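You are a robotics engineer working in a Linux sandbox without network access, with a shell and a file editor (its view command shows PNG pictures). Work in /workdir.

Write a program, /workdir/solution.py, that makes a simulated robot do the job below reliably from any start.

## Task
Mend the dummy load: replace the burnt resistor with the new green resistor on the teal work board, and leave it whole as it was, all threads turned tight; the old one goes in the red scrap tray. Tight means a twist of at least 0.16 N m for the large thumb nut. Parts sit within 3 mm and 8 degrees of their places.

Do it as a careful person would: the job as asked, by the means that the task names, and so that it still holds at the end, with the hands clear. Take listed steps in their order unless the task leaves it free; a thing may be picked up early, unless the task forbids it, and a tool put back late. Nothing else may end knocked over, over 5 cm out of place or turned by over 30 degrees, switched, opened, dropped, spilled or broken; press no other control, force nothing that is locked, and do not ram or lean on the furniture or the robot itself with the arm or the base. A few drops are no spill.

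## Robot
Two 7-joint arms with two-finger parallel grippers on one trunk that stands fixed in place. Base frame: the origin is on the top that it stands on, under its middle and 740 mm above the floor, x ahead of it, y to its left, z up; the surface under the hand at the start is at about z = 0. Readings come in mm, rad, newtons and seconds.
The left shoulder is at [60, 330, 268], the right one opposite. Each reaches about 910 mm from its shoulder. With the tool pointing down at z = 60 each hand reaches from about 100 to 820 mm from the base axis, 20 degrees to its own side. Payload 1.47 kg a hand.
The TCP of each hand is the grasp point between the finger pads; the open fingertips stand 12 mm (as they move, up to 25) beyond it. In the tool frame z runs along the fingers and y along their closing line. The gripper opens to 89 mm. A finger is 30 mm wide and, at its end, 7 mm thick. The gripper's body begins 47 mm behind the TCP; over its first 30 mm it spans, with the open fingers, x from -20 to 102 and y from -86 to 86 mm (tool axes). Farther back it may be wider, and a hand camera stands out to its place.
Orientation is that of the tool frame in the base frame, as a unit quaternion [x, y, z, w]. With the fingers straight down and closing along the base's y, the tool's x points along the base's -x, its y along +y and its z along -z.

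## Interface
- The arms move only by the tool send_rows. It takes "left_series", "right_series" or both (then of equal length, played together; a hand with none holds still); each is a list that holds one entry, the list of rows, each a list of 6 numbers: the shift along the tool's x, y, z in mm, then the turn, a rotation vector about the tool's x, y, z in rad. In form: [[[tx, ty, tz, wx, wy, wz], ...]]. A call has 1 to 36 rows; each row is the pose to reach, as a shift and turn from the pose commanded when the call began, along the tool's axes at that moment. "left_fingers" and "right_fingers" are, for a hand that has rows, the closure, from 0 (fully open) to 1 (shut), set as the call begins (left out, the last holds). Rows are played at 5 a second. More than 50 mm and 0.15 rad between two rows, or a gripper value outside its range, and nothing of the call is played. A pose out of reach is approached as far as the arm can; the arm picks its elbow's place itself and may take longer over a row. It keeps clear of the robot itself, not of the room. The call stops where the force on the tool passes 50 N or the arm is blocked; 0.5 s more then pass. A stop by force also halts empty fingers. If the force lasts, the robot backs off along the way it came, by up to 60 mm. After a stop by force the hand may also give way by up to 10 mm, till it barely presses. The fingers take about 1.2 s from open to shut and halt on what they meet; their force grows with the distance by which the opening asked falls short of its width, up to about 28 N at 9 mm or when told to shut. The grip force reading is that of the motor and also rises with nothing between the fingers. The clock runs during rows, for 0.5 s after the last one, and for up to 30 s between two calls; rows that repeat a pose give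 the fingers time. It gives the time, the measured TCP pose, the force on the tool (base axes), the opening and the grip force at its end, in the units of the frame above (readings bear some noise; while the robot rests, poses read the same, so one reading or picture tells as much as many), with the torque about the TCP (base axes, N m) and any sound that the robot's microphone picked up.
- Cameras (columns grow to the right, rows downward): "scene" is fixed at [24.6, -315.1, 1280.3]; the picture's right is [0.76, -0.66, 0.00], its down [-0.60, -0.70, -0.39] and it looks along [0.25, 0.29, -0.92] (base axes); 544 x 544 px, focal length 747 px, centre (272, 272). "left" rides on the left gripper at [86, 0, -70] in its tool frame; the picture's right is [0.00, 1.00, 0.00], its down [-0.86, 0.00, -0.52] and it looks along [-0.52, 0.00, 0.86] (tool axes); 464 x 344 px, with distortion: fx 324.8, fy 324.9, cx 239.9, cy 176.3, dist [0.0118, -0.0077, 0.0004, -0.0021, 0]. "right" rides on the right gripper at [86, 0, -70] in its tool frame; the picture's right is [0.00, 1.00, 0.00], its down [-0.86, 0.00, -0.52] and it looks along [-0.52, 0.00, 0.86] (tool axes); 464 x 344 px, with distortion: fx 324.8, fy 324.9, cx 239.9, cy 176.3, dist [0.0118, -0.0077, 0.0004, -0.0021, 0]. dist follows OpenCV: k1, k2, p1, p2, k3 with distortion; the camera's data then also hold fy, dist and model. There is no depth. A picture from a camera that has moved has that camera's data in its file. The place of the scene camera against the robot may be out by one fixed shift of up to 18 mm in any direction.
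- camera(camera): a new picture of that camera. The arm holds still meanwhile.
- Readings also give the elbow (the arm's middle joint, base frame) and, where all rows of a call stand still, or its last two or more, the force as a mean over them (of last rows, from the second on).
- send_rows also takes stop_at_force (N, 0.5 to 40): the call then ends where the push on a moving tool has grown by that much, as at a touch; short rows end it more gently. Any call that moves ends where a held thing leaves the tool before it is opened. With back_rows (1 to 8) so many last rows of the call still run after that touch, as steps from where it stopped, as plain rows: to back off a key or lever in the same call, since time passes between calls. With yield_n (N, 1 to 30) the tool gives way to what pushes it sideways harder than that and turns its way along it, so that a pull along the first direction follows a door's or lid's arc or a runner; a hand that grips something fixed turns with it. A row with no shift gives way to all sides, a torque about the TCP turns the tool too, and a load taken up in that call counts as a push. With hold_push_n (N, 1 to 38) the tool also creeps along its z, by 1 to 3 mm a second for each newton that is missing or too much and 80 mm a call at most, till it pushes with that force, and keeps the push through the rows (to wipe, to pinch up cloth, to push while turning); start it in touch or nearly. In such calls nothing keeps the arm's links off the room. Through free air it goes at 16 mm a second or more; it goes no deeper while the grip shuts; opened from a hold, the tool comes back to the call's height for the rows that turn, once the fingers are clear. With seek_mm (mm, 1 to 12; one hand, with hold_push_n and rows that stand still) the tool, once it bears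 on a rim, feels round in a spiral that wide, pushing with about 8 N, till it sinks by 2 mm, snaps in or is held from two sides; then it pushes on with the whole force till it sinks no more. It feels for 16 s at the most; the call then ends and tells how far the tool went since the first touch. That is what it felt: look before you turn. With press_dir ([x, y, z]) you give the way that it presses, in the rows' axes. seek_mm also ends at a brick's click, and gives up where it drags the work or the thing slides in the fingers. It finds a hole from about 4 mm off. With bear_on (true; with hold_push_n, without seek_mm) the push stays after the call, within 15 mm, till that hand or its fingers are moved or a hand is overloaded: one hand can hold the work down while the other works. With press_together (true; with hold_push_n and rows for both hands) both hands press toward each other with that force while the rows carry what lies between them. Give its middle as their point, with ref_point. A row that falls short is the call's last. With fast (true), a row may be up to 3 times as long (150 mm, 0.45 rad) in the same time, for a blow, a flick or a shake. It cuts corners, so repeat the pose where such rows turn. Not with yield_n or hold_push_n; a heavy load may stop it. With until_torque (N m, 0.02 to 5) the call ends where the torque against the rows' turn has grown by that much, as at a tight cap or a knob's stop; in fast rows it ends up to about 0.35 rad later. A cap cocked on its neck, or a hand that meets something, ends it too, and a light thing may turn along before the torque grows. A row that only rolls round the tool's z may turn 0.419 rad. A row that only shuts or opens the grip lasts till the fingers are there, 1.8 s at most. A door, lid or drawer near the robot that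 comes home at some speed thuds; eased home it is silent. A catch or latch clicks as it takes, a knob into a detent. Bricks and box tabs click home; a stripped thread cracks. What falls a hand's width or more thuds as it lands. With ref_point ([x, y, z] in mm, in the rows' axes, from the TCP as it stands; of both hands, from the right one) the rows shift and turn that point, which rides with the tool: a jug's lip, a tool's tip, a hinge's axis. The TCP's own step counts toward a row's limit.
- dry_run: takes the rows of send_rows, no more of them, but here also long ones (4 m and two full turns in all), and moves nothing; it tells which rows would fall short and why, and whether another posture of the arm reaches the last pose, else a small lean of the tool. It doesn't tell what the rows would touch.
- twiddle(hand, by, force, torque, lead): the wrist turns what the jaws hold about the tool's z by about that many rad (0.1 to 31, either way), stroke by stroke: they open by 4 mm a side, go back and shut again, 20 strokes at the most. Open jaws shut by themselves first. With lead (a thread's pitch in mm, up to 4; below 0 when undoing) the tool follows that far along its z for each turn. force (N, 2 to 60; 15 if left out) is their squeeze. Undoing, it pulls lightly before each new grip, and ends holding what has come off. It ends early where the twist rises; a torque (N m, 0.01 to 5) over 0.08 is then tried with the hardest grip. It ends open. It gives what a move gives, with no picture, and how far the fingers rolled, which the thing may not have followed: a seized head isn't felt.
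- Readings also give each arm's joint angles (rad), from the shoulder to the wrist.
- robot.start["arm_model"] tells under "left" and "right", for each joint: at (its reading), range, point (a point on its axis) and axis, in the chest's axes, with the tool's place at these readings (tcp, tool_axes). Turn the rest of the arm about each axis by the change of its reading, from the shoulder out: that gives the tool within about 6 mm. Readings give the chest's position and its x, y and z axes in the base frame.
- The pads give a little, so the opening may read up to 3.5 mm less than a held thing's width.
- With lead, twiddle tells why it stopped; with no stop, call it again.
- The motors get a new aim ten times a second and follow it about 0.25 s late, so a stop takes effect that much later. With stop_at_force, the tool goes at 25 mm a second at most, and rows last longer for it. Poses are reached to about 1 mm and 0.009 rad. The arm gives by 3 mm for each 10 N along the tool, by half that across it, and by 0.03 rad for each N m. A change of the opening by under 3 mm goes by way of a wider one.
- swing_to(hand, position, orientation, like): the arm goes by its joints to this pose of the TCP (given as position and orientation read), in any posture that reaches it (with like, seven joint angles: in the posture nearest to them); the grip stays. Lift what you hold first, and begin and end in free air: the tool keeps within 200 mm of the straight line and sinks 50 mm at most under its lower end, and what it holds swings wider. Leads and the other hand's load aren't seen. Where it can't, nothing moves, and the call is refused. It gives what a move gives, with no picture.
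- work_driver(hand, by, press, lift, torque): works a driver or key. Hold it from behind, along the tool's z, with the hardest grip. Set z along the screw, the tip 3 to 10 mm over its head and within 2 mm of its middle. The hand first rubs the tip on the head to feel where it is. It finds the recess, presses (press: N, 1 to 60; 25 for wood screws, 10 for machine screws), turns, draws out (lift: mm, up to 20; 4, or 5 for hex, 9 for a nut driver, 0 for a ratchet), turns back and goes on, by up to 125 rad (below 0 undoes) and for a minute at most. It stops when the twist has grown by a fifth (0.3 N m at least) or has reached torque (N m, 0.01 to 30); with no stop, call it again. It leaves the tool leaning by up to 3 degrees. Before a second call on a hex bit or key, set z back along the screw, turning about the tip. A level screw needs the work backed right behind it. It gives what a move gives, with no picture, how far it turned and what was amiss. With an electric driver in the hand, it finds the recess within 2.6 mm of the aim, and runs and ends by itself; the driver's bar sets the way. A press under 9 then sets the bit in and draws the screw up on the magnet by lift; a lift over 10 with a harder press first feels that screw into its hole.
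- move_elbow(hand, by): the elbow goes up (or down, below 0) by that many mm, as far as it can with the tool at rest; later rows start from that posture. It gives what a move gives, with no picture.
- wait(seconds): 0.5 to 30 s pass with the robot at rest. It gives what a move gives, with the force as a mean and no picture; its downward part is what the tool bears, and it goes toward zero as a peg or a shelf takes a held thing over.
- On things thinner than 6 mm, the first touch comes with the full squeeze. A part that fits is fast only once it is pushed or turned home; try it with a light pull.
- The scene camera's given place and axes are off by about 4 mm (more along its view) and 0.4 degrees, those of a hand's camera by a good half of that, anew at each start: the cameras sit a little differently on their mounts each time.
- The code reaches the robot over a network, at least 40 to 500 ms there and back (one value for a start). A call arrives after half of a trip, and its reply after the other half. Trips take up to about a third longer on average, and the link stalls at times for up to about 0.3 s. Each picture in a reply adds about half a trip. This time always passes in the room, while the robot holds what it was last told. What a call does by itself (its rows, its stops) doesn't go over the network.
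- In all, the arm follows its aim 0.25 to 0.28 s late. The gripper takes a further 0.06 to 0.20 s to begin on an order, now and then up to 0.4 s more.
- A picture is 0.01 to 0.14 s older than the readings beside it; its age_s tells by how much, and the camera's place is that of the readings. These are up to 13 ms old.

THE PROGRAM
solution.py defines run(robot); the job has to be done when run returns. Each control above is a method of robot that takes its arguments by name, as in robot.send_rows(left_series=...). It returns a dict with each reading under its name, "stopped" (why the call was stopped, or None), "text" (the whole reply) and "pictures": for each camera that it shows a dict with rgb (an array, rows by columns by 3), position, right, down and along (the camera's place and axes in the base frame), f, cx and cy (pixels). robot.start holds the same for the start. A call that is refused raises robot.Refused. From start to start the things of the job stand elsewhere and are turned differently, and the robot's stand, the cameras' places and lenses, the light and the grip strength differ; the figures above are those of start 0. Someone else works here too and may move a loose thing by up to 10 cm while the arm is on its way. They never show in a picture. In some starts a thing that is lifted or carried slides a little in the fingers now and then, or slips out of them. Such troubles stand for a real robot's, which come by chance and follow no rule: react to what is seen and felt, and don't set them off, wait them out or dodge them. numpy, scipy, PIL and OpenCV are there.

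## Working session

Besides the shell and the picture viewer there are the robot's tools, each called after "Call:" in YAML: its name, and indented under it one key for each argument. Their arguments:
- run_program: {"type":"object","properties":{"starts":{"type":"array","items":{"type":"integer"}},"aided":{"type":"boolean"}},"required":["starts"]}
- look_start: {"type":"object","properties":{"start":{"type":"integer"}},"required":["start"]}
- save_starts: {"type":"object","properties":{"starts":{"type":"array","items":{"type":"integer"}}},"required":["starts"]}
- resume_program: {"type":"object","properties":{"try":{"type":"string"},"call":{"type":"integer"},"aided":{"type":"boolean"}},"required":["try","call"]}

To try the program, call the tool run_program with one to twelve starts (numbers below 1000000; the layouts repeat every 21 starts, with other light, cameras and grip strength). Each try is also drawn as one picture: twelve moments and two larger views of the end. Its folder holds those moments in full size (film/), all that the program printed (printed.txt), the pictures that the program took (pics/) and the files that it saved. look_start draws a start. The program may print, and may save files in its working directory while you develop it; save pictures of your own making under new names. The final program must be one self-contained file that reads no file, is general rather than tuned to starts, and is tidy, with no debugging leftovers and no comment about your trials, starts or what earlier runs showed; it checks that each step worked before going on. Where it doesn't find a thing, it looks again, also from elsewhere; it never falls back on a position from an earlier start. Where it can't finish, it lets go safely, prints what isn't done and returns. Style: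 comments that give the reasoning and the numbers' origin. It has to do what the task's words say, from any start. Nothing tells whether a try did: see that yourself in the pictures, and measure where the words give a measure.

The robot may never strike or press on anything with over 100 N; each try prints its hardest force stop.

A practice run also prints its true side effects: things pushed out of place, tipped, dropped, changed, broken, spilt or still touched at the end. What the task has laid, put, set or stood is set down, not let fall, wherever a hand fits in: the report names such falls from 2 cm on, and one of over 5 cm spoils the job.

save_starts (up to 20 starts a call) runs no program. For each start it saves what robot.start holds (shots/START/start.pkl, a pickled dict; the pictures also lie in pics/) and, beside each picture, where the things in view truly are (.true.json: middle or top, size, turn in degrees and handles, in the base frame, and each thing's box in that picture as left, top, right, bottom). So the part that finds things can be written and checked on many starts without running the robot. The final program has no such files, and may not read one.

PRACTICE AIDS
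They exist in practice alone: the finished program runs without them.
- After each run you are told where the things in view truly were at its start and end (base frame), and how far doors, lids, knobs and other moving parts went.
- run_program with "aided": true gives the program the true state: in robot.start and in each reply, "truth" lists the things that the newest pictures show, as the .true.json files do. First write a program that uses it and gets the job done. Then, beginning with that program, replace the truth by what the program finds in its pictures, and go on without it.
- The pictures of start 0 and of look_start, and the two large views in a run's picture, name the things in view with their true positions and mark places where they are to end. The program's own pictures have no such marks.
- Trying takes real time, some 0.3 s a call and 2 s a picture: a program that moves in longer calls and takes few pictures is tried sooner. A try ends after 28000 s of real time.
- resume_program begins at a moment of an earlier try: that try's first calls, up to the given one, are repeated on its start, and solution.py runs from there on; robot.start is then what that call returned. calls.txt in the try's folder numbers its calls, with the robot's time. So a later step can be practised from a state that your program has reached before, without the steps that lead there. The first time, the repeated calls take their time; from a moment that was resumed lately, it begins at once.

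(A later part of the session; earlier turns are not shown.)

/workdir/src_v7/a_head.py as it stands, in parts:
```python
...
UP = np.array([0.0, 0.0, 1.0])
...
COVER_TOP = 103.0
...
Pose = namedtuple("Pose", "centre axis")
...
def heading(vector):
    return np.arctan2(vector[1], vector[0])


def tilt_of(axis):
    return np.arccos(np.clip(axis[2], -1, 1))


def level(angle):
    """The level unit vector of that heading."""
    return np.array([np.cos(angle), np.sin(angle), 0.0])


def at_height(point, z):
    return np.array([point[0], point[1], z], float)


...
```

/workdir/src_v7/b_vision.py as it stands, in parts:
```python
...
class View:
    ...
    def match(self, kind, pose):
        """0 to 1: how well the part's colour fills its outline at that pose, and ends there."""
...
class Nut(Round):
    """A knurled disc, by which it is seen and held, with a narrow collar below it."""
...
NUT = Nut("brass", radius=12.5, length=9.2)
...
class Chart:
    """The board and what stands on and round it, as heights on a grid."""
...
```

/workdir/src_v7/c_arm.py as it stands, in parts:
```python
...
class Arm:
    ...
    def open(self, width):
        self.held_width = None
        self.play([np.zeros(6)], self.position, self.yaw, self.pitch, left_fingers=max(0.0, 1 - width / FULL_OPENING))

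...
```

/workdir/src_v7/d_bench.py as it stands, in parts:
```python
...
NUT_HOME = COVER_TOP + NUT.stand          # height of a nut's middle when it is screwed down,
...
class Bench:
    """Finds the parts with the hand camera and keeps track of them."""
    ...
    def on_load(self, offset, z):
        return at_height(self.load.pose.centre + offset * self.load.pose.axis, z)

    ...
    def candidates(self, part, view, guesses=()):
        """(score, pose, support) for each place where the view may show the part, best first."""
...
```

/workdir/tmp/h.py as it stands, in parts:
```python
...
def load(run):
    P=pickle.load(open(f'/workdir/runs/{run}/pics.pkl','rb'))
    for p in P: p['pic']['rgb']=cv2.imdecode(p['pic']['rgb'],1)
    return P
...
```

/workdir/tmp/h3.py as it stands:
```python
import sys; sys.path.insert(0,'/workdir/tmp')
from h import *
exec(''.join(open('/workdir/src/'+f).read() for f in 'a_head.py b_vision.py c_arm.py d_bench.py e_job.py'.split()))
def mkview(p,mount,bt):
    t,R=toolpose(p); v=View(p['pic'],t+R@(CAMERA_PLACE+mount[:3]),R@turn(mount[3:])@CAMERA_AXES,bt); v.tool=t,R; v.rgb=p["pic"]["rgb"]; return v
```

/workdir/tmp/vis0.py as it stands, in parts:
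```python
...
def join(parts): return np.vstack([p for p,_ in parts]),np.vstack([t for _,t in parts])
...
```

```bash
cd /workdir && cat tmp/h.py; cat > tmp/t72.py <<'EOF'
from h3 import *
import pickle,sys
class FakeArm: pass
def bench_of(run):
    mount,bt,ch=pickle.load(open(f'/workdir/runs/{run}/state.pkl','rb'))
    b=Bench(FakeArm()); b.chart=Chart.__new__(Chart); b.chart.__dict__.update(ch)
    P=pickle.load(open(f'/workdir/runs/{run}/pics.pkl','rb'))
    for p in P: p['pic']['rgb']=cv2.imdecode(p['pic']['rgb'],1)
    T={}
    for p in P[:8]:
        for t in p['truth']:
            if 'centre' in t: T.setdefault(t['name'],t)
    c=np.array(T['vented cover']['centre'],float)
    b.load.pose=b.cover.pose=Pose(at_height(c,COVER_TOP),level(-np.pi/2))
    t=T['red scrap tray']; b.tray.pose=Pose(at_height(t['centre'],35),level(np.radians(t['yaw'])))
    b.nuts[1].pose=Pose(b.on_load(43,NUT_HOME),UP)
    return b,P,mount,bt
if __name__=='__main__':
    b,P,mount,bt=bench_of('035_start80')
    np.set_printoptions(precision=1,suppress=True,linewidth=250)
    Nut.LEANS=(125,)
    for i in range(9,43):
        p=P[i]; v=mkview(p,mount,bt)
        T=[t for t in p['truth'] if t['name']=='large thumb nut' and t['centre'][2]<60]
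        r=b.candidates(b.nuts[0],v)
        print(i,[(t['centre'],t['tilt']) for t in T],' | '.join('%.2f m%.2f s%.2f %s t%.0f h%.0f'%(sc,v.match(NUT,q),su,q.centre,np.degrees(tilt_of(q.axis)),np.degrees(heading(q.axis))) for sc,q,su in r[:3]))
EOF
cd tmp && python3 t72.py
```

```text
import pickle,cv2,numpy as np,glob
np.set_printoptions(precision=2,suppress=True,linewidth=220)
def load(run):
    P=pickle.load(open(f'/workdir/runs/{run}/pics.pkl','rb'))
    for p in P: p['pic']['rgb']=cv2.imdecode(p['pic']['rgb'],1)
    return P
def things(p,name): return [t for t in (p['truth'] or []) if t['name']==name and 'centre' in t]
def draw(view,shapes,z=4,pad=20,box=None):
    im=cv2.resize(view.rgb[:,:,::-1],None,fx=z,fy=z,interpolation=cv2.INTER_CUBIC); U=[]
    for P,T in shapes:
        uv=(view.project(P)+.5)*z-.5; U.append(uv)
        for u in uv: cv2.circle(im,(int(round(u[0])),int(round(u[1]))),1,(255,0,255),-1)
    if box:
        c=np.vstack(U); c=(c.min(0)+c.max(0))/2; return cv2.getRectSubPix(im,box,(float(c[0]),float(c[1])))
    return im
def grid(ims,cols,out='/workdir/tmp/m.png'):
    ims=list(ims)
    while len(ims)%cols: ims.append(ims[0]*0)
    cv2.imwrite(out,np.vstack([np.hstack(ims[i:i+cols]) for i in range(0,len(ims),cols)]))
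from scipy.spatial.transform import Rotation as _R
def toolpose(p): return np.array(p['read']['left_position']),_R.from_quat(p['read']['left_orientation']).as_matrix()
9 [([555.0, 75.0, 14.0], 123)] 1.04 m0.86 s0.59 [566.1  76.1   4.6] t180 h-72 | 0.79 m0.89 s0.77 [560.6  75.2   9.4] t0 h0
10 [([555.0, 75.0, 14.0], 123)] 0.79 m0.87 s0.52 [558.2  77.2   4.6] t180 h-22
11 [([555.0, 75.0, 14.0], 123)] 
12 [([555.0, 75.0, 14.0], 123)] 
13 [([555.0, 75.0, 14.0], 123)] 0.79 m0.81 s0.84 [558.   73.3   9.4] t0 h0 | 0.68 m0.85 s0.46 [560.3  71.9   4.6] t180 h45
14 [([555.0, 75.0, 14.0], 123)] 0.69 m0.90 s0.44 [559.8  75.8   4.6] t180 h-29 | 0.62 m0.87 s0.61 [558.7  74.6   9.4] t0 h0 | 0.60 m0.88 s0.69 [557.6  74.9  12.3] t47 h156
15 [([555.0, 75.0, 14.0], 123)] 
16 [([555.0, 75.0, 14.0], 123)] 0.54 m0.93 s0.59 [557.7  74.6  12.3] t47 h161 | 0.51 m0.87 s0.59 [558.6  74.   12.3] t47 h-169 | 0.48 m0.94 s0.51 [557.7  74.9  12.3] t47 h-106
17 [([555.0, 75.0, 14.0], 123)] 0.66 m0.89 s0.74 [557.8  74.8  12.3] t47 h-128 | 0.64 m0.87 s0.64 [559.   74.6   9.4] t0 h0 | 0.61 m0.87 s0.70 [558.   75.   12.3] t47 h154
18 [([555.0, 75.0, 14.0], 123)] 0.60 m0.90 s0.67 [557.4  75.6  12.3] t47 h-174 | 0.50 m0.90 s0.56 [558.1  75.8  12.3] t47 h134 | 0.43 m0.88 s0.49 [558.1  74.9  12.3] t47 h-112
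19 [([555.0, 75.0, 14.0], 123)] 0.71 m0.90 s0.45 [559.1  75.    4.6] t180 h159 | 0.60 m0.88 s0.59 [557.7  74.9   9.4] t0 h0
20 [([555.0, 75.0, 14.0], 123)] 
21 [([555.0, 75.0, 14.0], 123)] 0.50 m0.86 s0.59 [557.1  76.3  12.3] t47 h-172 | 0.48 m0.89 s0.54 [558.   74.9  12.3] t47 h-109 | 0.48 m0.90 s0.53 [558.3  76.   12.3] t47 h135
22 [([557.0, 75.0, 14.0], 130)] 0.78 m0.96 s0.47 [562.8  78.3   4.6] t180 h130 | 0.76 m0.86 s0.88 [558.6  74.5  12.9] t125 h-9 | 0.75 m0.89 s0.84 [558.8  74.7  12.3] t47 h-139
23 [([557.0, 75.0, 14.0], 130)] 
24 [([557.0, 75.0, 14.0], 130)] 
25 [([557.0, 75.0, 14.0], 130)] 0.85 m0.92 s0.52 [560.   75.3   4.6] t180 h-81 | 0.75 m0.89 s0.73 [559.7  74.5   9.4] t0 h0 | 0.66 m0.90 s0.73 [558.8  74.5  12.3] t47 h-106
26 [([557.0, 75.0, 14.0], 130)] 0.68 m0.85 s0.80 [556.3  74.2  12.3] t47 h167 | 0.66 m0.91 s0.73 [558.3  74.1  12.9] t125 h-12 | 0.54 m0.91 s0.60 [558.1  74.1  12.5] t90 h-12
27 [([557.0, 75.0, 14.0], 130)] 0.76 m0.89 s0.86 [558.9  75.   12.3] t47 h-172 | 0.73 m0.89 s0.83 [558.8  74.7  12.3] t47 h179 | 0.63 m0.81 s0.77 [559.8  75.5  12.9] t125 h2
28 [([557.0, 75.0, 14.0], 130)] 0.61 m0.91 s0.67 [559.3  74.3  12.3] t47 h171 | 0.53 m0.87 s0.61 [559.9  74.7  12.9] t125 h-7 | 0.51 m0.88 s0.57 [561.3  75.1  12.3] t47 h136
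29 [([276.0, -68.0, 16.0], 180)] 1.66 m0.95 s0.85 [276.  -68.2  13.6] t180 h-45 | 1.11 m0.92 s0.83 [275.  -69.1  18.4] t0 h0 | 0.67 m0.93 s0.56 [274.3 -69.5  21.3] t47 h139
30 [([276.0, -68.0, 16.0], 180)] 1.26 m0.80 s0.77 [276.2 -68.9  13.6] t180 h180 | 0.68 m0.85 s0.62 [280.7 -65.6  21.5] t90 h-0 | 0.58 m0.79 s0.56 [281.1 -66.7  21.5] t90 h63
31 [([276.0, -68.0, 16.0], 180)] 1.56 m0.93 s0.82 [275.9 -68.9  13.6] t180 h76 | 0.97 m0.96 s0.70 [277.1 -69.2  18.4] t0 h0 | 0.53 m0.76 s0.54 [274.6 -68.5  21.3] t47 h-14
32 [([276.0, -68.0, 16.0], 180)] 1.15 m0.92 s0.86 [275.9 -68.3  18.4] t0 h0 | 0.46 m0.91 s0.39 [276.5 -68.4  21.3] t47 h-66 | 0.41 m0.88 s0.36 [276.5 -67.7  21.3] t47 h-24
33 [([276.0, -68.0, 16.0], 180)] 0.85 m0.91 s0.64 [276.4 -67.9  18.4] t0 h0 | 0.41 m0.89 s0.36 [277.2 -68.4  21.3] t47 h-68 | 0.38 m0.86 s0.34 [277.2 -67.4  21.3] t47 h-21
34 [([314.0, 204.0, 21.0], 90)] 0.86 m0.89 s0.74 [312.8 201.6  21.5] t90 h-130 | 0.73 m0.81 s0.69 [313.  201.8  21.5] t90 h49 | 0.54 m0.79 s0.53 [313.5 202.6  21.3] t47 h-123
35 [([314.0, 204.0, 21.0], 90)] 1.00 m0.89 s0.86 [313.  201.9  21.5] t90 h-135 | 0.43 m0.75 s0.44 [315.2 203.5  21.5] t90 h32 | 0.37 m0.65 s0.44 [312.  200.4  21.5] t90 h-82
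36 [([314.0, 204.0, 21.0], 90)] 0.80 m0.89 s0.69 [313.3 201.6  21.5] t90 h-132 | 0.72 m0.85 s0.65 [313.4 201.9  21.5] t90 h48 | 0.65 m0.84 s0.60 [313.7 201.9  21.3] t47 h-136
37 [([314.0, 204.0, 21.0], 90)] 0.93 m0.95 s0.76 [313.1 202.6  21.5] t90 h50 | 0.78 m0.94 s0.65 [312.6 202.1  21.5] t90 h-132 | 0.75 m0.89 s0.41 [310.3 195.9  13.6] t180 h-45
38 [([314.0, 204.0, 21.0], 90)] 0.80 m0.89 s0.69 [312.5 201.9  21.5] t90 h-133 | 0.71 m0.86 s0.63 [312.8 202.1  21.5] t90 h49 | 0.70 m0.86 s0.62 [312.9 201.9  21.3] t47 h-130
39 [([314.0, 204.0, 21.0], 90)] 1.07 m0.94 s0.88 [313.2 202.4  21.5] t90 h-132 | 0.45 m0.75 s0.46 [315.9 206.4  21.5] t90 h49 | 0.35 m0.67 s0.40 [313.5 202.6  21.3] t47 h77
40 [([314.0, 204.0, 21.0], 90)] 0.94 m0.82 s0.88 [312.6 202.1  21.5] t90 h-131 | 0.47 m0.83 s0.57 [312.8 202.3  21.9] t125 h-131 | 0.47 m0.69 s0.52 [312.6 202.3  21.5] t90 h49
41 [([314.0, 204.0, 21.0], 90)] 0.98 m0.84 s0.90 [313.3 201.7  21.5] t90 h-132 | 0.40 m0.79 s0.39 [315.6 204.1  21.5] t90 h52 | 0.31 m0.66 s0.37 [315.8 205.4  21.3] t47 h97
42 [([314.0, 204.0, 21.0], 90)] 0.78 m0.80 s0.76 [313.3 201.6  21.5] t90 h-131 | 0.33 m0.74 s0.34 [315.9 204.5  21.5] t90 h49 | 0.25 m0.74 s0.35 [313.5 202.2  21.9] t125 h-132
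```

```bash
cd /workdir && md5sum solution.py tmp/solution_v7.py && wc -l solution.py && ls && ls src && ls -d */034* 034* 2>/dev/null | head -30
```

```text
1851bcef3ab1d7dc59abe166f96f63a8  solution.py
1851bcef3ab1d7dc59abe166f96f63a8  tmp/solution_v7.py
1682 solution.py
build.sh
pics
runs
shots
solution.py
src
src_v1
src_v2
src_v3
src_v4
src_v5
src_v6
src_v7
start0
tmp
a_head.py
b_vision.py
c_arm.py
d_bench.py
e_job.py
x_drop.py
x_dry.py
x_loose.py
x_lost.py
x_reach.py
x_shift.py
x_torque.py
z_dev.py
runs/034_start20
runs/034_start71
runs/034_start72
runs/034_start73
runs/034_start75
runs/034_start76
runs/034_start77
runs/034_start78
runs/034_start80
runs/034_start81
runs/034_start82
runs/034_start84
```

```bash
cd /workdir && ls runs/034_start20 runs/034_start80 runs | head -150; cat runs/034_start80/printed.txt
```

```text
runs:
002_start0
003_start0
004_start0
005_start0
006_start0
006_start1
006_start2
007_start10
007_start11
007_start12
007_start13
007_start2
007_start3
007_start4
007_start5
007_start6
007_start7
007_start8
007_start9
008_start0
008_start1
008_start10
008_start11
008_start2
008_start3
008_start4
008_start5
008_start6
008_start7
008_start8
008_start9
010_start0
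010_start10
010_start8
011_start10
011_start22
011_start23
011_start24
011_start25
011_start26
011_start27
011_start28
011_start30
011_start32
011_start33
011_start37
012_start0
013_start10
013_start22
013_start24
013_start27
013_start32
013_start37
014_start32
015_start10
015_start23
015_start24
015_start25
015_start28
015_start30
016_start10
016_start23
016_start24
016_start25
016_start28
016_start30
017_start10
017_start23
017_start24
017_start25
017_start28
017_start30
018_start1
018_start23
018_start25
018_start28
018_start3
018_start30
018_start5
018_start7
019_start12
019_start14
019_start23
019_start25
019_start28
019_start30
019_start7
019_start9
020_start42
020_start43
020_start44
020_start45
020_start46
020_start47
020_start48
020_start49
020_start50
020_start51
020_start52
020_start53
021_start49
022_start49
023_start49
024_start49
025_start49
026_start54
026_start55
026_start56
026_start57
026_start58
026_start59
026_start60
026_start61
026_start64
026_start66
026_start69
026_start74
027_start100
027_start121
027_start142
027_start58
027_start63
027_start65
027_start67
027_start68
027_start70
027_start79
028_start121
028_start44
028_start46
028_start48
028_start51
028_start53
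028_start55
028_start57
028_start59
028_start63
028_start70
028_start79
029_start63
030_start63
031_start63
032_start44
032_start48
032_start51
032_start53
032_start54
032_start55
032_start59
The first nut: it slipped out of the fingers. Trying again.
The first nut: the fingers could not get round it. Trying again.
The first nut: stopped in row 1 (left hand): the arm was blocked (hand on something outside); the commanded pose is now the measured one. Trying again.
The first nut: the fingers could not get round it. Trying again.
The first nut: stopped in row 5 (left hand): the arm was blocked (hand on something outside); the commanded pose is now the measured one. Trying again.
The first nut: the fingers could not get round it. Trying again.
The first nut: stopped in row 6 (left hand): the arm was blocked (hand on something outside); the commanded pose is now the measured one. Trying again.
The first nut: the fingers could not get round it. Trying again.
The first nut: stopped in row 5 (left hand): the arm was blocked (hand on something outside); the commanded pose is now the measured one. Trying again.
The first nut: stopped in row 5 (left hand): the arm was blocked (hand on something outside); the commanded pose is now the measured one. Trying again.
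The first nut: stopped in row 6 (left hand): the arm was blocked (hand on something outside); the commanded pose is now the measured one. Trying again.
The first nut: the fingers could not get round it. Trying again.
Stopped: the first nut did not get there in 12 tries. Not done: take off the first nut; take off the second nut; take off the cover; take out the burnt resistor; plug in the new resistor; put the cover back; screw on and tighten the first nut; screw on and tighten the second nut; check the closed load; leave the burnt resistor in the scrap tray.
```

```bash
cd /workdir && cat src/a_head.py src/b_vision.py
```

```text
"""Mend the dummy load: swap its burnt resistor for the new one and close it up again.

The left arm does the work, guided by its own camera; the right one is parked.
    1. Survey the board, and calibrate the hand camera on the load's two thumb nuts.
    2. Undo both nuts, lift off the cover, and lay them on free spots of the board.
    3. Tell the burnt resistor by its colour, pull it, and stand it in the scrap tray.
    4. Plug in the new one, put the cover back, run both nuts down and measure them tight.
Things get moved and grips can slip, so every part is looked at again until the fingers shut on
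it, and is measured in the hand before it is fitted. One that is lost is sought anew, and stood
up if it has fallen over.

Units are mm, rad, N and N m; places are in the base frame. Sizes and heights were measured on
the parts; where the parts stand is always taken from the pictures.
"""
import contextlib
import functools
import itertools
from collections import namedtuple

import cv2
import numpy as np
from scipy.optimize import least_squares
from scipy.spatial.transform import Rotation

UP = np.array([0.0, 0.0, 1.0])

# Heights above the table top.
BOARD_TOP = 9.0
TRAY_FLOOR = 13.0
BASE_TOP = 33.0       # the load's black base: resistors and cover stand on it
SOCKET_RIM = 45.0
COVER_TOP = 103.0
STUD_TIP = 119.0

# The load's plan: offsets along its length from its middle.
BASE_SIZE = (180.0, 76.0)
PLUG = 16.0           # stands out at one end
STUDS = (-43.0, 43.0)
SOCKETS = (-62.0, -24.0, 24.0, 62.0)
THREAD_LENGTH = 6.0   # a nut rises this far before it comes off, by 1 mm a turn
PITCH = 1.0

# A part's middle, and its axis (round parts) or its long direction (oblong ones).
Pose = namedtuple("Pose", "centre axis")


class Setback(Exception):
    """A part did not get where it should; another go may do it."""


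class Trouble(Exception):
    """A step cannot be finished."""


def turn(vector):
    return Rotation.from_rotvec(vector).as_matrix()


def unit(vector):
    return vector / np.maximum(np.linalg.norm(vector, axis=-1, keepdims=True), 1e-9)


def heading(vector):
    return np.arctan2(vector[1], vector[0])


def tilt_of(axis):
    return np.arccos(np.clip(axis[2], -1, 1))


def level(angle):
    """The level unit vector of that heading."""
    return np.array([np.cos(angle), np.sin(angle), 0.0])


def at_height(point, z):
    return np.array([point[0], point[1], z], float)


def gap(a, b):
    """Distance as seen from above."""
    return np.linalg.norm(np.asarray(a)[..., :2] - np.asarray(b)[..., :2], axis=-1)


def wrap(angle):
    return (angle + np.pi) % (2 * np.pi) - np.pi


# ---------------------------------------------------------------------------------------------
# Pictures
# ---------------------------------------------------------------------------------------------

def tints(rgb):
    """log(R/G), log(B/G) and log G of each pixel. Light and colour cast only shift these."""
    log = np.log(cv2.GaussianBlur(np.asarray(rgb, np.float32), (0, 0), 1.0) + 4)
    return np.dstack([log[..., 0] - log[..., 1], log[..., 2] - log[..., 1], log[..., 1]])


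def teal(tint):
    """The board under any light: about (-0.37, 0); green cloth has far less blue."""
    return (tint[..., 0] < -0.2) & (np.abs(tint[..., 1]) < 0.17)


# Tests on the tints less the board's own. In these terms the table reads (0.41, -0.11), bare metal
# and the black base (0.35, 0), brass (0.59, -0.83), the tray (1.1, -0.07), and a good resistor
# (-0.4, -0.3), or a third of that in deep shade. Brass pales in glare, so its bound slants; that
# keeps out tan. The burnt resistor has brown caps (0.46, -0.14), orange rings and a grey middle.
COLOURS = {
    "board": lambda r, b, light: (np.abs(r) < 0.14) & (np.abs(b) < 0.1),
    "table": lambda r, b, light: (np.abs(r - 0.41) < 0.08) & (np.abs(b + 0.12) < 0.06) & (light > -0.3),
    "brass": lambda r, b, light: (r > 0.2) & (b < -0.3) & (b < 0.3 - 1.4 * r),
    "green": lambda r, b, light: (r < 0.05) & (r + 2 * b < -0.22),
    "red": lambda r, b, light: (r > 0.75) & (b > -0.3),
    "silver": lambda r, b, light: (np.abs(r - 0.35) < 0.1) & (np.abs(b) < 0.055) & (light > -0.45),
    "black": lambda r, b, light: (np.abs(r - 0.36) < 0.08) & (np.abs(b) < 0.07) & (light < -0.2),
    "brown": lambda r, b, light: (r - b > 0.46) & (r < 0.78) & (b > -0.33),
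    "dark": lambda r, b, light: light < -0.3,
    "burnt": lambda r, b, light: (r > 0.2) & (r + b / 2 < 0.72) & (np.abs(b + 0.2) < 0.25) & (light < 0.2),
}


def opened(mask, thinnest):
    """The mask without strands under that many pixels."""
    kernel = cv2.getStructuringElement(cv2.MORPH_ELLIPSE, (thinnest, thinnest))
    return cv2.morphologyEx(mask.astype(np.uint8), cv2.MORPH_OPEN, kernel)


def depth_in(mask):
    """How many pixels each one lies inside the mask."""
    return cv2.distanceTransform(mask.astype(np.uint8), cv2.DIST_L2, 5)


class View:
    """A picture with the place and the axes (columns right, down, along) of its camera.

    For one from the hand, `tool` is the place and the axes of the tool.
    """

    def __init__(self, picture, eye, axes, board_tint=None, tool=None):
        self.eye, self.axes, self.tool = eye, axes, tool
        self.focal = np.array([picture["f"], picture.get("fy", picture["f"])], float)
        self.middle = np.array([picture["cx"], picture["cy"]], float)
        self.dist = np.array(picture.get("dist", np.zeros(5)), float)
        rgb = np.asarray(picture["rgb"])
        self.size = np.array(rgb.shape[1::-1])
        self.lab = cv2.GaussianBlur(cv2.cvtColor(rgb.astype(np.float32) / 255, cv2.COLOR_RGB2Lab), (0, 0), 0.7)
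        self.tint = tints(rgb)
        self.board_tint = board_tint
        self.masks = {}

    def project(self, points):
        local = (np.asarray(points, float) - self.eye) @ self.axes
        x, y = np.moveaxis(local[..., :2] / np.maximum(local[..., 2:], 1), -1, 0)
        k1, k2, p1, p2, k3 = self.dist
        r2 = x * x + y * y
        near = r2 < 1.5  # the lens model only holds inside the picture
        radial = k1 * r2 + k2 * r2 ** 2 + k3 * r2 ** 3
        dx = x * radial + 2 * p1 * x * y + p2 * (r2 + 2 * x * x)
        dy = y * radial + 2 * p2 * x * y + p1 * (r2 + 2 * y * y)
        return np.stack([x + near * dx, y + near * dy], -1) * self.focal + self.middle

    def on_level(self, pixels, z):
        """Where the rays of these pixels meet the level z."""
        pixels = np.asarray(pixels, float)
        flat = ((pixels - self.middle) / self.focal).reshape(-1, 1, 2)
        flat = cv2.undistortPoints(flat, np.eye(3), self.dist)[:, 0]
        rays = np.c_[flat, np.ones(len(flat))] @ self.axes.T
        return (self.eye + rays * (z - self.eye[2]) / rays[:, 2:]).reshape(pixels.shape[:-1] + (3,))

    def shows(self, pixels, margin=2):
        return np.all((pixels >= margin) & (pixels <= self.size - 1 - margin), axis=-1)

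    def mask(self, colour):
        if colour not in self.masks:
            mask = COLOURS[colour](*np.moveaxis(self.tint - self.board_tint, -1, 0))
            if colour == "burnt":
                # Its middle looks like the base and the fingers, and so counts only between brown
                # ends: where a disc of 22 mm radius, which just spans that gap, cannot get.
                radius = 22 * self.focal[0] * max(-self.axes[2, 2], 0.5) / (self.eye[2] - 20)
                ends = opened(mask & self.mask("brown"), 5)
                mask &= depth_in(depth_in(ends == 0) < radius) > radius - 2
            self.masks[colour] = mask
        return self.masks[colour]

    def has(self, colour, points):
        """Which of these points are in the picture and show that colour."""
        pixels = self.project(points)
        column, row = np.moveaxis(np.clip(np.rint(pixels), 0, self.size - 1).astype(int), -1, 0)
        return self.mask(colour)[row, column] & self.shows(pixels)

    def blobs(self, colour, thinnest):
        """Outlines of the patches of a colour."""
        masks = [self.mask(colour)]
        if colour == "burnt":  # table in shade may join its patch, but is not as dark as its flanks
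            masks.append(self.mask(colour) & self.mask("dark"))
        return [outline for mask in masks
                for outline in cv2.findContours(opened(mask, thinnest), cv2.RETR_EXTERNAL, cv2.CHAIN_APPROX_SIMPLE)[0]
                if cv2.contourArea(outline) > 25]

    def patch(self, kind, pose):
        """The pixels that would show the part's colour, were it at that pose."""
        patch = np.zeros(self.size[::-1], np.uint8)
        for value, corners in kind.layers(self.eye, pose):
            hull = cv2.convexHull(np.rint(np.clip(self.project(corners), -2000, 2000) * 16).astype(np.int32))
            cv2.fillConvexPoly(patch, hull, value, shift=4)
        return patch

    def match(self, kind, pose):
        """0 to 1: how well the part's colour fills its outline at that pose, and ends there."""
        body = self.patch(kind, pose)
        area = np.count_nonzero(body)
        if area < 25:
            return 0.0
        rim = 2 * int(0.15 * np.sqrt(area) + 1) + 1
        mask = self.mask(kind.colour)
        inside = np.count_nonzero(mask & (body > 0))
        around = np.count_nonzero(mask & (cv2.dilate(body, np.ones((rim, rim), np.uint8)) > body))
        return inside / (area + around)

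    def edges(self, points, tangents, reach):
        """For each point of an outline the colour edge within `reach` pixels across it.

        Returns the edges' pixels, the directions searched, and weights from the contrast.
        """
        pixels = self.project(points)
        along = unit(self.project(points + 0.1 * tangents) - pixels)
        across = along[:, ::-1] * [1, -1]
        steps = np.arange(-reach - 1, reach + 1.01, 0.5)
        profile = 0
        for side in (-1, 0, 1):
            where = (pixels + side * along)[:, None] + steps[:, None] * across[:, None]
            profile = profile + cv2.remap(self.lab, where.astype(np.float32), None, cv2.INTER_LINEAR,
                                          borderMode=cv2.BORDER_REPLICATE) / 3
        slope = np.linalg.norm(profile[:, 2:] - profile[:, :-2], axis=-1)
        before, here, after, steps = slope[:, :-2], slope[:, 1:-1], slope[:, 2:], steps[2:-2]
        peak = (here >= before) & (here > after)
        best = np.arange(len(peak)), np.argmax(peak * np.sqrt(here) * np.exp(-0.5 * (steps / reach) ** 2), 1)
        a, b, c = before[best], here[best], after[best]
        offset = steps[best[1]] + 0.25 * np.clip((a - c) / np.minimum(a - 2 * b + c, -1e-6), -2, 2)
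        # Grain alone makes slopes of about 1 Lab unit a pixel; from 5 on an edge is certain.
        weight = np.clip((b - 1) / 4, 0, 1) * peak[best] * self.shows(pixels, reach / 2 + 2)
        return pixels + offset[:, None] * across, across, weight


def centroid(shape):
    moments = cv2.moments(shape)
    return np.array([moments["m10"], moments["m01"]]) / max(moments["m00"], 1e-9)


def fit(view, outline, pose, shift, tilt=(0, 0, 0), frame=np.eye(3), reaches=(8, 6, 4, 3, 2, 2)):
    """Move a pose until outline(eye, pose) lies on the picture's edges.

    shift (mm) and tilt (degrees) say how far it may be off along and about the axes of `frame`.
    Returns the pose and the share of the outline that found an edge within a pixel.
    """
    slack = np.r_[shift, np.radians(tilt)]
    free = np.diag(slack)[:, slack > 0]

    def posed(x):
        change = free @ x
        return Pose(pose.centre + frame @ change[:3], turn(frame @ change[3:]) @ pose.axis)

    def drawn(x):
        points, tangents = zip(*outline(view.eye, posed(x)))
        return np.vstack(points), np.vstack(tangents)

    x = np.zeros(free.shape[1])
    for reach in reaches:
        points, tangents = drawn(x)
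        edge, across, weight = view.edges(points, tangents, reach)
        miss = np.sum((view.project(points) - edge) * across, 1)
        moved = [np.sum((view.project(drawn(x + 1e-3 * e)[0]) - edge) * across, 1) for e in np.eye(len(x))]
        jacobian = (np.array(moved) - miss).T / 1e-3
        step = np.zeros(len(x))
        for _ in range(8):  # Gauss-Newton, with less and less weight on edges that disagree
            trust = weight / (1 + ((miss + jacobian @ step) / (reach / 4)) ** 2)
            step = np.linalg.solve(jacobian.T @ (trust[:, None] * jacobian) + np.eye(len(x)),
                                   -jacobian.T @ (trust * miss) - x)
        x = x + step
    seen = view.shows(edge) & tangents.any(1)
    return posed(x), np.sum(seen & (weight > 0.3) & (np.abs(miss + jacobian @ step) < 1)) / max(seen.sum(), 1)


# ---------------------------------------------------------------------------------------------
# Shapes. An outline is a list of (points, tangents); a hidden point has no tangent.
# ---------------------------------------------------------------------------------------------

def segment(a, b, count):
    return a + (np.arange(count)[:, None] + 0.5) / count * (b - a), np.tile(unit(b - a), (count, 1))


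def arc(centre, axis, toward, radius, count, spread=np.pi):
    """The part of a circle that lies within `spread` of the direction `toward`."""
    u = toward + [1e-6, 2e-6, 3e-6]
    u = unit(u - axis * (u @ axis))
    v = np.cross(axis, u)
    angle = (2 * (np.arange(count)[:, None] + 0.5) / count - 1) * spread
    return centre + radius * (np.cos(angle) * u + np.sin(angle) * v), np.cos(angle) * v - np.sin(angle) * u


def rectangle(pose, size):
    across = unit(np.cross(UP, pose.axis))
    return np.array([pose.centre + a * size[0] / 2 * pose.axis + b * size[1] / 2 * across
                     for a, b in ((1, 1), (-1, 1), (-1, -1), (1, -1))])


def sides(pose, size):
    corners = rectangle(pose, size)
    return [segment(corners[i - 1], corners[i], int(size[1 - i % 2] / 5)) for i in range(4)]


class Round:
    """A cylinder whose middle `band` mm are coloured."""

    thinnest = 3
    reversible = True  # it looks the same from both ends
    # Tilts in degrees: at which it rests, at which it tips from one rest to the next, and which
    # it may also show when it leans on something.
    RESTS, TIPS, LEANS = (0, 90), (8,), (30, 60)

    def __init__(self, colour, radius, length, band=None):
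        self.colour, self.radius, self.length = colour, radius, length
        self.band = band or length
        self.stand = self.height(UP)

    def upright(self, axis):
        return (abs(axis[2]) if self.reversible else axis[2]) > np.cos(0.2)

    def settled(self, axis):
        """Its axis after it has been let go at this one, on a level floor."""
        if self.reversible and axis[2] < 0:
            return -self.settled(-axis)
        rest = np.radians(self.RESTS[np.searchsorted(self.TIPS, np.degrees(tilt_of(axis)))])
        return np.sin(rest) * level(heading(axis)) + np.cos(rest) * UP

    def height(self, axis):
        """Of its middle over what it rests on."""
        return self.radius * np.hypot(axis[0], axis[1]) + self.length / 2 * abs(axis[2])

    def plan(self, axis):
        """Its length and width as seen from above."""
        return self.length * np.hypot(axis[0], axis[1]) + 2 * self.radius * abs(axis[2]), 2 * self.radius

    def rests(self, long_way):
        """Its axis in each way that it may rest, given the long way of its patch."""
        return [turn(np.radians(tilt) * level(heading(long_way) + eighth * np.pi / 4)) @ UP
                for tilt in self.RESTS + self.LEANS for eighth in range(8 if tilt % 180 else 1)]

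    def layers(self, eye, pose):
        """The coloured band, and the nearer end cap that hides some of it."""
        axis = pose.axis if (eye - pose.centre) @ pose.axis > 0 else -pose.axis
        ring = arc(pose.centre, axis, np.ones(3), self.radius, 20)[0]
        far, near, end = (ring + offset / 2 * axis for offset in (-self.band, self.band, self.length))
        layers = [(1, np.vstack([far, near]))]
        return layers + [(0, np.vstack([near, end]))] if self.band < self.length else layers

    def outline(self, eye, pose):
        toward = eye - pose.centre
        axis = pose.axis if toward @ pose.axis > 0 else -pose.axis
        aside = toward - axis * (toward @ axis)
        spread = np.arccos(min(0.99, self.radius / np.linalg.norm(aside + 1e-6)))  # of the side in view
        near, far = pose.centre + axis * self.length / 2, pose.centre - axis * self.length / 2
        lines = [arc(near, axis, aside, self.radius, 36), arc(far, axis, aside, self.radius, 14, spread)]
        for sign in (-1, 1):
            flank = turn(sign * spread * axis) @ unit(aside) * self.radius
            lines.append(segment(far + flank, near + flank, max(2, int(self.length / 5))))
            if self.band < self.length:
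                lines.append(arc(pose.centre + sign * self.band / 2 * axis, axis, aside, self.radius, 14, spread))
        return lines


class Nut(Round):
    """A knurled disc, by which it is seen and held, with a narrow collar below it."""

    reversible = False
    RESTS, TIPS, LEANS = (0, 47, 90, 180), (38, 75, 112), ()  # at 47 it rests on disc and collar
    BORE = 3.65
    COLLAR = Round("brass", radius=8.0, length=4.8)
    COLLAR_DROP = 7.0  # from the disc's middle to the collar's

    def height(self, axis):
        return max(super().height(axis), self.COLLAR.height(axis) + self.COLLAR_DROP * axis[2])

    def collar(self, pose):
        return Pose(pose.centre - self.COLLAR_DROP * pose.axis, pose.axis)

    def layers(self, eye, pose):
        return super().layers(eye, pose) + self.COLLAR.layers(eye, self.collar(pose))

    def outline(self, eye, pose):
        centre, axis = pose
        from_above = (eye - centre) @ axis > 0
        mouth = centre + axis * (self.length / 2 if from_above else -self.stand)
        lines = super().outline(eye, pose) + [arc(mouth, axis, eye - centre, self.BORE, 16)]
        underside = centre - axis * self.length / 2
        for points, tangents in self.COLLAR.outline(eye, self.collar(pose)):
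            rays = eye - points
            crossing = points + rays * ((underside - points) @ axis / (rays @ axis))[:, None]
            behind_disc = from_above & (np.linalg.norm(crossing - underside, axis=1) < self.radius + 1)
            lines.append((points, tangents * ~behind_disc[:, None]))
        return lines


class Oblong:
    """A box whose top, and whose sides down to `depth`, are coloured. The pose is its top's."""

    thinnest = 9
    reversible = True

    def __init__(self, colour, size, stand, depth=0.0, holes=()):
        self.colour, self.size, self.stand, self.depth, self.holes = colour, size, stand, depth, holes

    def upright(self, axis):
        return True

    def settled(self, axis):
        return level(heading(axis))

    def height(self, axis):
        return self.stand

    def plan(self, axis):
        return self.size

    def rests(self, long_way):
        return [long_way]

    def layers(self, eye, pose):
        top = rectangle(pose, self.size)
        return [(1, np.vstack([top, top - self.depth * UP]))]

    def outline(self, eye, pose):
        normal = np.cross(pose.axis, unit(np.cross(UP, pose.axis)))
        holes = [arc(pose.centre + offset * pose.axis, normal, pose.axis, 3.75, 16) for offset in self.holes]
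        return sides(pose, self.size) + holes


class OpenLoad(Oblong):
    """The black base, known best by its four brass sockets and the caps above them."""

    def circles(self, pose, offset):
        centre = pose.centre + offset * pose.axis
        return [arc(at_height(centre, SOCKET_RIM), UP, pose.axis, 13.5, 24),
                arc(centre + RESISTOR.length * UP, UP, pose.axis, RESISTOR.radius, 24)]

    def layers(self, eye, pose):
        hidden = [(0, np.vstack([points for points, _ in self.circles(pose, offset)])) for offset in SOCKETS]
        return super().layers(eye, pose) + hidden

    def outline(self, eye, pose):
        return [circle for offset in SOCKETS for circle in self.circles(pose, offset)]


NUT = Nut("brass", radius=12.5, length=9.2)
RESISTOR = Round("green", radius=9.3, length=64.0, band=46.0)
BURNT = Round("burnt", radius=9.3, length=64.0)
COVER = Oblong("silver", size=(164.0, 46.0), stand=70.0, holes=STUDS)  # its sides only mirror the board
TRAY = Oblong("red", size=(110.0, 84.0), stand=26.0, depth=26.0)
SHUT_LOAD = Oblong("silver", COVER.size, stand=COVER_TOP - BOARD_TOP)
OPEN_LOAD = OpenLoad("black", BASE_SIZE, stand=BASE_TOP - BOARD_TOP, depth=BASE_TOP - BOARD_TOP)


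def sightings(view, kind, floors, may_rest=lambda place, floor: True):
    """Poses that would explain the patches of the kind's colour, the best match first.

    Each patch is tried on each of the floors (heights), in each way that the part can rest.
    """
    found = []
    for blob in view.blobs(kind.colour, kind.thinnest):
        for floor in floors:
            plan = view.on_level(blob[:, 0], floor + kind.stand)[:, :2].astype(np.float32)
            _, (length, width), angle = cv2.minAreaRect(plan)
            for axis in kind.rests(level(np.radians(angle + 90 * (width > length)))):
                seen = view.on_level(centroid(blob), floor + kind.height(axis))
                pose = Pose(seen, axis)
                if not may_rest(seen, floor):
                    continue
                # A patch's centroid is not the part's middle, least of all at the picture's
                # edge: shift the pose until its own patch has the centroid that is seen.
                for _ in range(6):
                    patch = view.patch(kind, pose)
                    if not 0.3 < cv2.contourArea(blob) / max(np.count_nonzero(patch), 1) < 1.8:
                        break
                    pose = Pose(pose.centre + seen - view.on_level(centroid(patch), seen[2]), axis)
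                else:
                    found.append((view.match(kind, pose), pose))
    return [pose for match, pose in sorted(found, key=lambda entry: -entry[0]) if match > 0.45]


class Chart:
    """The board and what stands on and round it, as heights on a grid."""

    CELL = 4.0
    # Heights assumed for unknown things: on the board, beside it (cloth), and behind it (a leaflet).
    ON, BESIDE, BEHIND = 30.0, 90.0, 270.0

    def __init__(self, views, middle):
        self.corner = at_height(middle - [340, 460, 0], BOARD_TOP)
        rows, columns = np.mgrid[:171, :231]
        points = self.corner + self.CELL * np.dstack([rows, columns, 0 * rows])
        board, table = (np.any([view.has(colour, points) for view in views], 0) for colour in ("board", "table"))
        kernel = np.ones((5, 5), np.uint8)  # thinner strips are edges and shadows
        outlines, _ = cv2.findContours(cv2.morphologyEx(board.astype(np.uint8), cv2.MORPH_OPEN, kernel),
                                       cv2.RETR_EXTERNAL, cv2.CHAIN_APPROX_SIMPLE)
        if not outlines:
            raise Trouble("the teal board is not in sight")
        hull = cv2.convexHull(max(outlines, key=cv2.contourArea))
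        self.board = cv2.fillConvexPoly(np.zeros(board.shape, np.uint8), hull, 1) > 0
        self.middle = points[self.board].mean(0)
        self.places = points[::3, ::3][self.board[::3, ::3]] * [1, 1, 0]
        # Things round the board are taken to rise from their outlines by 3 in 1. The leaflet behind
        # it is too like the table in colour to be outlined, so a slope is assumed all along there.
        around = cv2.morphologyEx((~table & ~self.board).astype(np.uint8), cv2.MORPH_OPEN, kernel)
        inward = self.CELL * depth_in(around)
        behind = points[..., 0] - points[self.board][:, 0].max() - 10
        self.clutter = np.where(self.board, self.ON * ~board, self.slope(inward, self.BESIDE))
        self.backdrop = self.slope(behind, self.BEHIND)

    @staticmethod
    def slope(run, top):
        return np.clip(45 * np.ceil(3 * run / 45), 0, top)  # few distinct heights keep room() quick

    def cell(self, points):
        index = np.rint((np.asarray(points)[..., :2] - self.corner[:2]) / self.CELL).astype(int)
        return tuple(np.moveaxis(np.clip(index, 0, np.array(self.board.shape) - 1), -1, 0))

    def area(self, pose, size):
        corners = np.array(self.cell(rectangle(pose, size))[::-1], np.int32).T.copy()
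        return cv2.fillConvexPoly(np.zeros(self.board.shape, np.uint8), corners, 1) > 0

    def explain(self, pose, size):
        """A known thing, and the strip of board or table that it hides, is no clutter."""
        self.clutter[self.area(pose, np.add(size, 30))] = 0
        self.clutter[self.area(pose, np.add(size, 80)) & ~self.board] = 0

    def room(self, blocks):
        """A function that tells how far points are sideways from anything higher (below 0: in it).

        blocks: known things as (pose, size, top); later ones are drawn over earlier ones.
        The table counts as 1 mm high, so that points below that have to stay on the board.
        """
        heights = 1.0 * ~self.board
        for pose, size, top in blocks:
            heights[self.area(pose, size)] = top
        heights = np.max([heights, self.clutter, self.backdrop], 0)
        tops = np.unique(heights)
        distances = [depth_in(heights <= top) - depth_in(heights > top) for top in tops]
        distances = np.clip(distances, -50, 50) * self.CELL

        def least(points):
            layer = np.searchsorted(tops[1:], points[..., 2])
            return distances[(layer, *self.cell(points))].min(-1)

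        return least
```

```bash
cd /workdir && cat src/c_arm.py
```

```text
# ---------------------------------------------------------------------------------------------
# The arm. Yaw is the heading of the tool's x, the camera's side; at pitch 0 it points down.
# ---------------------------------------------------------------------------------------------

SHOULDER = np.array([60.0, 330.0, 268.0])
FULL_OPENING = 89.0
EMPTY = 8.0         # fingers that shut further hold nothing: no part is that thin
TRAVEL = 215.0      # the empty hand moves about at this height, well over the studs
WRIST_SWING = 2.35  # the last joint turns 3.05 each way; the rest is left for the elbow's play
WRIST_BACK = 247.0  # from the TCP to the wrist,
WRIST_RANGE = (170.0, 650.0)  # which can be this far from the shoulder, as seen from above

# The hand camera in the tool frame, as the robot's description gives it.
CAMERA_PLACE = np.array([86.0, 0.0, -70.0])
CAMERA_TILT = np.arctan2(0.5171, 0.8559)
CAMERA_AXES = turn([0, -CAMERA_TILT, 0]) @ np.array([[0, -1, 0], [1, 0, 0], [0, 0, 1]])


def tool_axes(yaw, pitch=0.0):
    return turn(yaw * UP) @ np.diag([1.0, -1.0, -1.0]) @ turn([0, pitch, 0])


def outward(place):
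    """The yaw at which the wrist is in the middle of its range over that place."""
    return heading(place - SHOULDER)


def within_wrist(yaw, place):
    """Of the yaws that give this heading, the one that the wrist can reach there."""
    return outward(place) + wrap(yaw - outward(place))


def easy_yaw(yaw, place):
    """The nearest yaw that leaves the wrist some play there."""
    return np.clip(yaw, outward(place) - WRIST_SWING, outward(place) + WRIST_SWING)


def nearest_yaw(line, place):
    """Of the two yaws along a line of that heading, the one that is easier on the wrist."""
    return outward(place) + wrap(2 * (line - outward(place))) / 2


def park_right_arm(robot):
    """Stand the right arm up at its own side, out of the way of the left one and the cameras."""
    angles = [0.8, 0.1, -0.75, 0.9, 0.0, 1.7, -2.5]  # these hold its hand some 600 mm over the table
    model = robot.start["arm_model"]["right"]
    axes, shift = np.eye(3), np.array(robot.start["chest position"], float)
    for axis, point, now, then in zip(model["axis"], model["point"], model["at"], angles):
        joint = turn(unit(np.array(axis)) * (then - now))
        axes, shift = axes @ joint, shift + axes @ (point - joint @ point)
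    orientation = Rotation.from_matrix(axes @ np.array(model["tool_axes"]).T).as_quat()
    robot.swing_to(hand="right", position=(axes @ model["tcp"] + shift).tolist(),
                   orientation=orientation.tolist(), like=angles)


class Arm:
    """The left arm and its camera.

    Rows count from the pose last commanded, and each move lands about 0.6 mm off it at random.
    So that pose is tracked here; taking it from the readings would add these errors up.
    """

    def __init__(self, robot):
        self.robot, self.reading = robot, robot.start
        self.held_width = None       # the opening on the part in hand, if there is one
        self.mount = np.zeros(6)     # the camera's shift (mm) and turn (rad) from its given place
        self.board_tint = None
        self.resync()

    def measured(self):
        return (np.array(self.reading["left_position"]),
                Rotation.from_quat(self.reading["left_orientation"]).as_matrix())

    def resync(self):
        """After most stops the robot's aim is wherever the tool got to."""
        self.position, axes = self.measured()
        rough = outward(self.position) + self.reading["left_joint angles"][6]
        self.yaw = rough + wrap(heading(axes[:, 1]) + np.pi / 2 - rough)
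        self.pitch = np.arctan2(axes[2, 0], -axes[2, 2])
        self.adrift = True  # any sideways lean of that aim goes untracked

    def swing(self, position, yaw, pitch, like):
        orientation = Rotation.from_matrix(tool_axes(yaw, pitch)).as_quat()
        self.reading = self.robot.swing_to(hand="left", position=position.tolist(),
                                           orientation=orientation.tolist(), like=[float(a) for a in like])
        self.position, self.yaw, self.pitch, self.adrift = position, yaw, pitch, False

    def get_ready(self):
        """Take the posture, elbow up and wrist centred, from which rows reach the whole board."""
        place = SHOULDER + [300, -200, 60]
        if self.position[2] < TRAVEL + 60:  # a swing may sink and stray, so it only starts from high up
            self.travel(place, outward(place))
        self.swing(place, outward(place), 0.0, [-outward(place), -0.3, 0, 2.2, 0, 1.3, 0])

    def aim(self):
        return np.r_[self.position, self.yaw, self.pitch]

    def rows_through(self, aims):
        back = tool_axes(self.yaw, self.pitch).T
        return [np.r_[back @ (aim[:3] - self.position), Rotation.from_matrix(back @ tool_axes(*aim[3:])).as_rotvec()]
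                for aim in aims]

    def reaches(self, position, yaw, pitch):
        """Whether the arm can travel over that pose and come down to it."""
        over = np.r_[at_height(position, TRAVEL), yaw, pitch]
        rows = self.rows_through([*np.linspace(self.aim(), over, 7)[1:], np.r_[position, yaw, pitch]])
        return "every row is in reach" in self.robot.dry_run(left_series=[np.array(rows).tolist()])["text"]

    def play(self, rows, position, yaw, pitch, **options):
        """Send rows that end at that pose. Returns whether a touch or a twist stopped them."""
        self.reading = self.robot.send_rows(left_series=[np.asarray(rows, float).tolist()], **options)
        stopped, reached = self.reading["stopped"], self.measured()[0]
        if stopped and "row's line" in stopped:
            way = position - self.position
            share = np.clip((reached - self.position) @ way / max(way @ way, 1e-6), 0, 1)
            self.position = self.position + share * way
        elif stopped or np.linalg.norm(reached - position) > 8:
            self.resync()
        else:
            self.position, self.yaw, self.pitch = position, yaw, pitch
        expected = stopped and ("row's line" in stopped or "until_torque" in options)
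        if stopped and not expected:
            self.reading = self.robot.wait(seconds=1.0)  # let emptied fingers close before judging
        if self.held_width and self.reading["left_width"] < EMPTY:
            self.open(self.held_width)
            raise Setback("it slipped out of the fingers")
        if stopped and not expected:
            raise Setback(stopped)
        return bool(stopped)

    def move(self, position=None, yaw=None, pitch=None, step=None, guard=None):
        """Go straight to a pose, `step` mm a row. Returns whether `guard` newtons stopped it."""
        start = self.aim()
        goal = np.r_[self.position if position is None else position,
                     self.yaw if yaw is None else yaw, self.pitch if pitch is None else pitch]
        way = goal - start
        length, angle = np.linalg.norm(way[:3]), np.linalg.norm(way[3:])
        step = step or (30 if self.held_width else 45)
        count = int(max(1, np.ceil(length / step), np.ceil(angle / 0.14)))
        if count > 33 or angle > 3:  # too many rows for one call, or a turn that is ambiguous
            middle = start + way / 2
            return (self.move(middle[:3], *middle[3:], step, guard)
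                    or self.move(goal[:3], *goal[3:], step, guard))
        easing = [1 - 0.25 / count] if length / count > 15 else []
        rows = self.rows_through([start + share * way for share in [*np.arange(1, count) / count, *easing, 1, 1]])
        return self.play(rows, goal[:3], *goal[3:], **({"stop_at_force": guard} if guard else {}))

    def roll(self, angle, rise=0.0, **options):
        """Turn the upright tool anticlockwise as seen from above, and rise meanwhile."""
        count = int(abs(angle) / 0.4) + 1
        rows = np.outer(np.arange(1, count + 1) / count, [0, 0, -rise, 0, 0, -angle])
        return self.play(rows, self.position + rise * UP, self.yaw + angle, 0.0, **options)

    def rise(self, height=TRAVEL):
        if self.position[2] < height - 1:
            self.move(at_height(self.position, height))

    def travel(self, position, yaw, pitch=0.0):
        """Rise first, and then go across."""
        self.rise(min(position[2], TRAVEL))
        if self.adrift:  # a swing to the same pose makes the aim known again
            with contextlib.suppress(self.robot.Refused):
                self.swing(self.position, self.yaw, self.pitch, self.reading["left_joint angles"])
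        if not np.allclose(self.aim(), np.r_[position, yaw, pitch], atol=0.002):
            self.move(position, yaw, pitch)

    def open(self, width):
        self.held_width = None
        self.play([np.zeros(6)], self.position, self.yaw, self.pitch, left_fingers=max(0.0, 1 - width / FULL_OPENING))

    def shut(self):
        opening = self.reading["left_width"]
        self.play([np.zeros(6)], self.position, self.yaw, self.pitch, left_fingers=1.0)
        if self.reading["left_width"] < EMPTY:
            self.open(opening)
            raise Setback("the fingers did not shut on it")
        self.held_width = self.reading["left_width"]

    def twiddle(self, **options):
        self.reading = self.robot.twiddle(hand="left", **options)
        self.resync()

    def camera_pose(self, position, axes):
        """From the tool's pose: the place that comes with a picture is 2 mm out in the base frame."""
        return position + axes @ (CAMERA_PLACE + self.mount[:3]), axes @ turn(self.mount[3:]) @ CAMERA_AXES

    def look(self):
        picture = self.robot.camera(camera="left")["pictures"]["left"]
        tool = self.measured()
        return View(picture, *self.camera_pose(*tool), self.board_tint, tool)

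    def look_down(self, eye, yaw=0.0):
        """A picture from that place, with the camera pointing straight down."""
        self.travel(eye - tool_axes(yaw, CAMERA_TILT) @ CAMERA_PLACE, yaw, CAMERA_TILT)
        return self.look()

    def calibrate(self, marks, spots):
        """Find the camera's true mount from (view, number, pixel) sightings of fixed spots.

        The spots' heights are known; their rough places are refined with it and returned.
        """
        def misses(x):
            self.mount = x[:6]
            spots[:, :2] = x[6:].reshape(-1, 2)
            for view, _, _ in marks:
                view.eye, view.axes = self.camera_pose(*view.tool)
            seen = [view.project(spots[number]) - pixel for view, number, pixel in marks]
            # Outlines are good to 0.3 px; the mount is given to about 2.5 mm and 0.005 rad.
            return np.r_[np.ravel(seen) / 0.3, x[:3] / 2.5, x[3:6] / 0.005]

        start = np.r_[np.zeros(6), spots[:, :2].ravel()]
        misses(least_squares(misses, start, x_scale="jac", loss="soft_l1", f_scale=3).x)
        return spots
```

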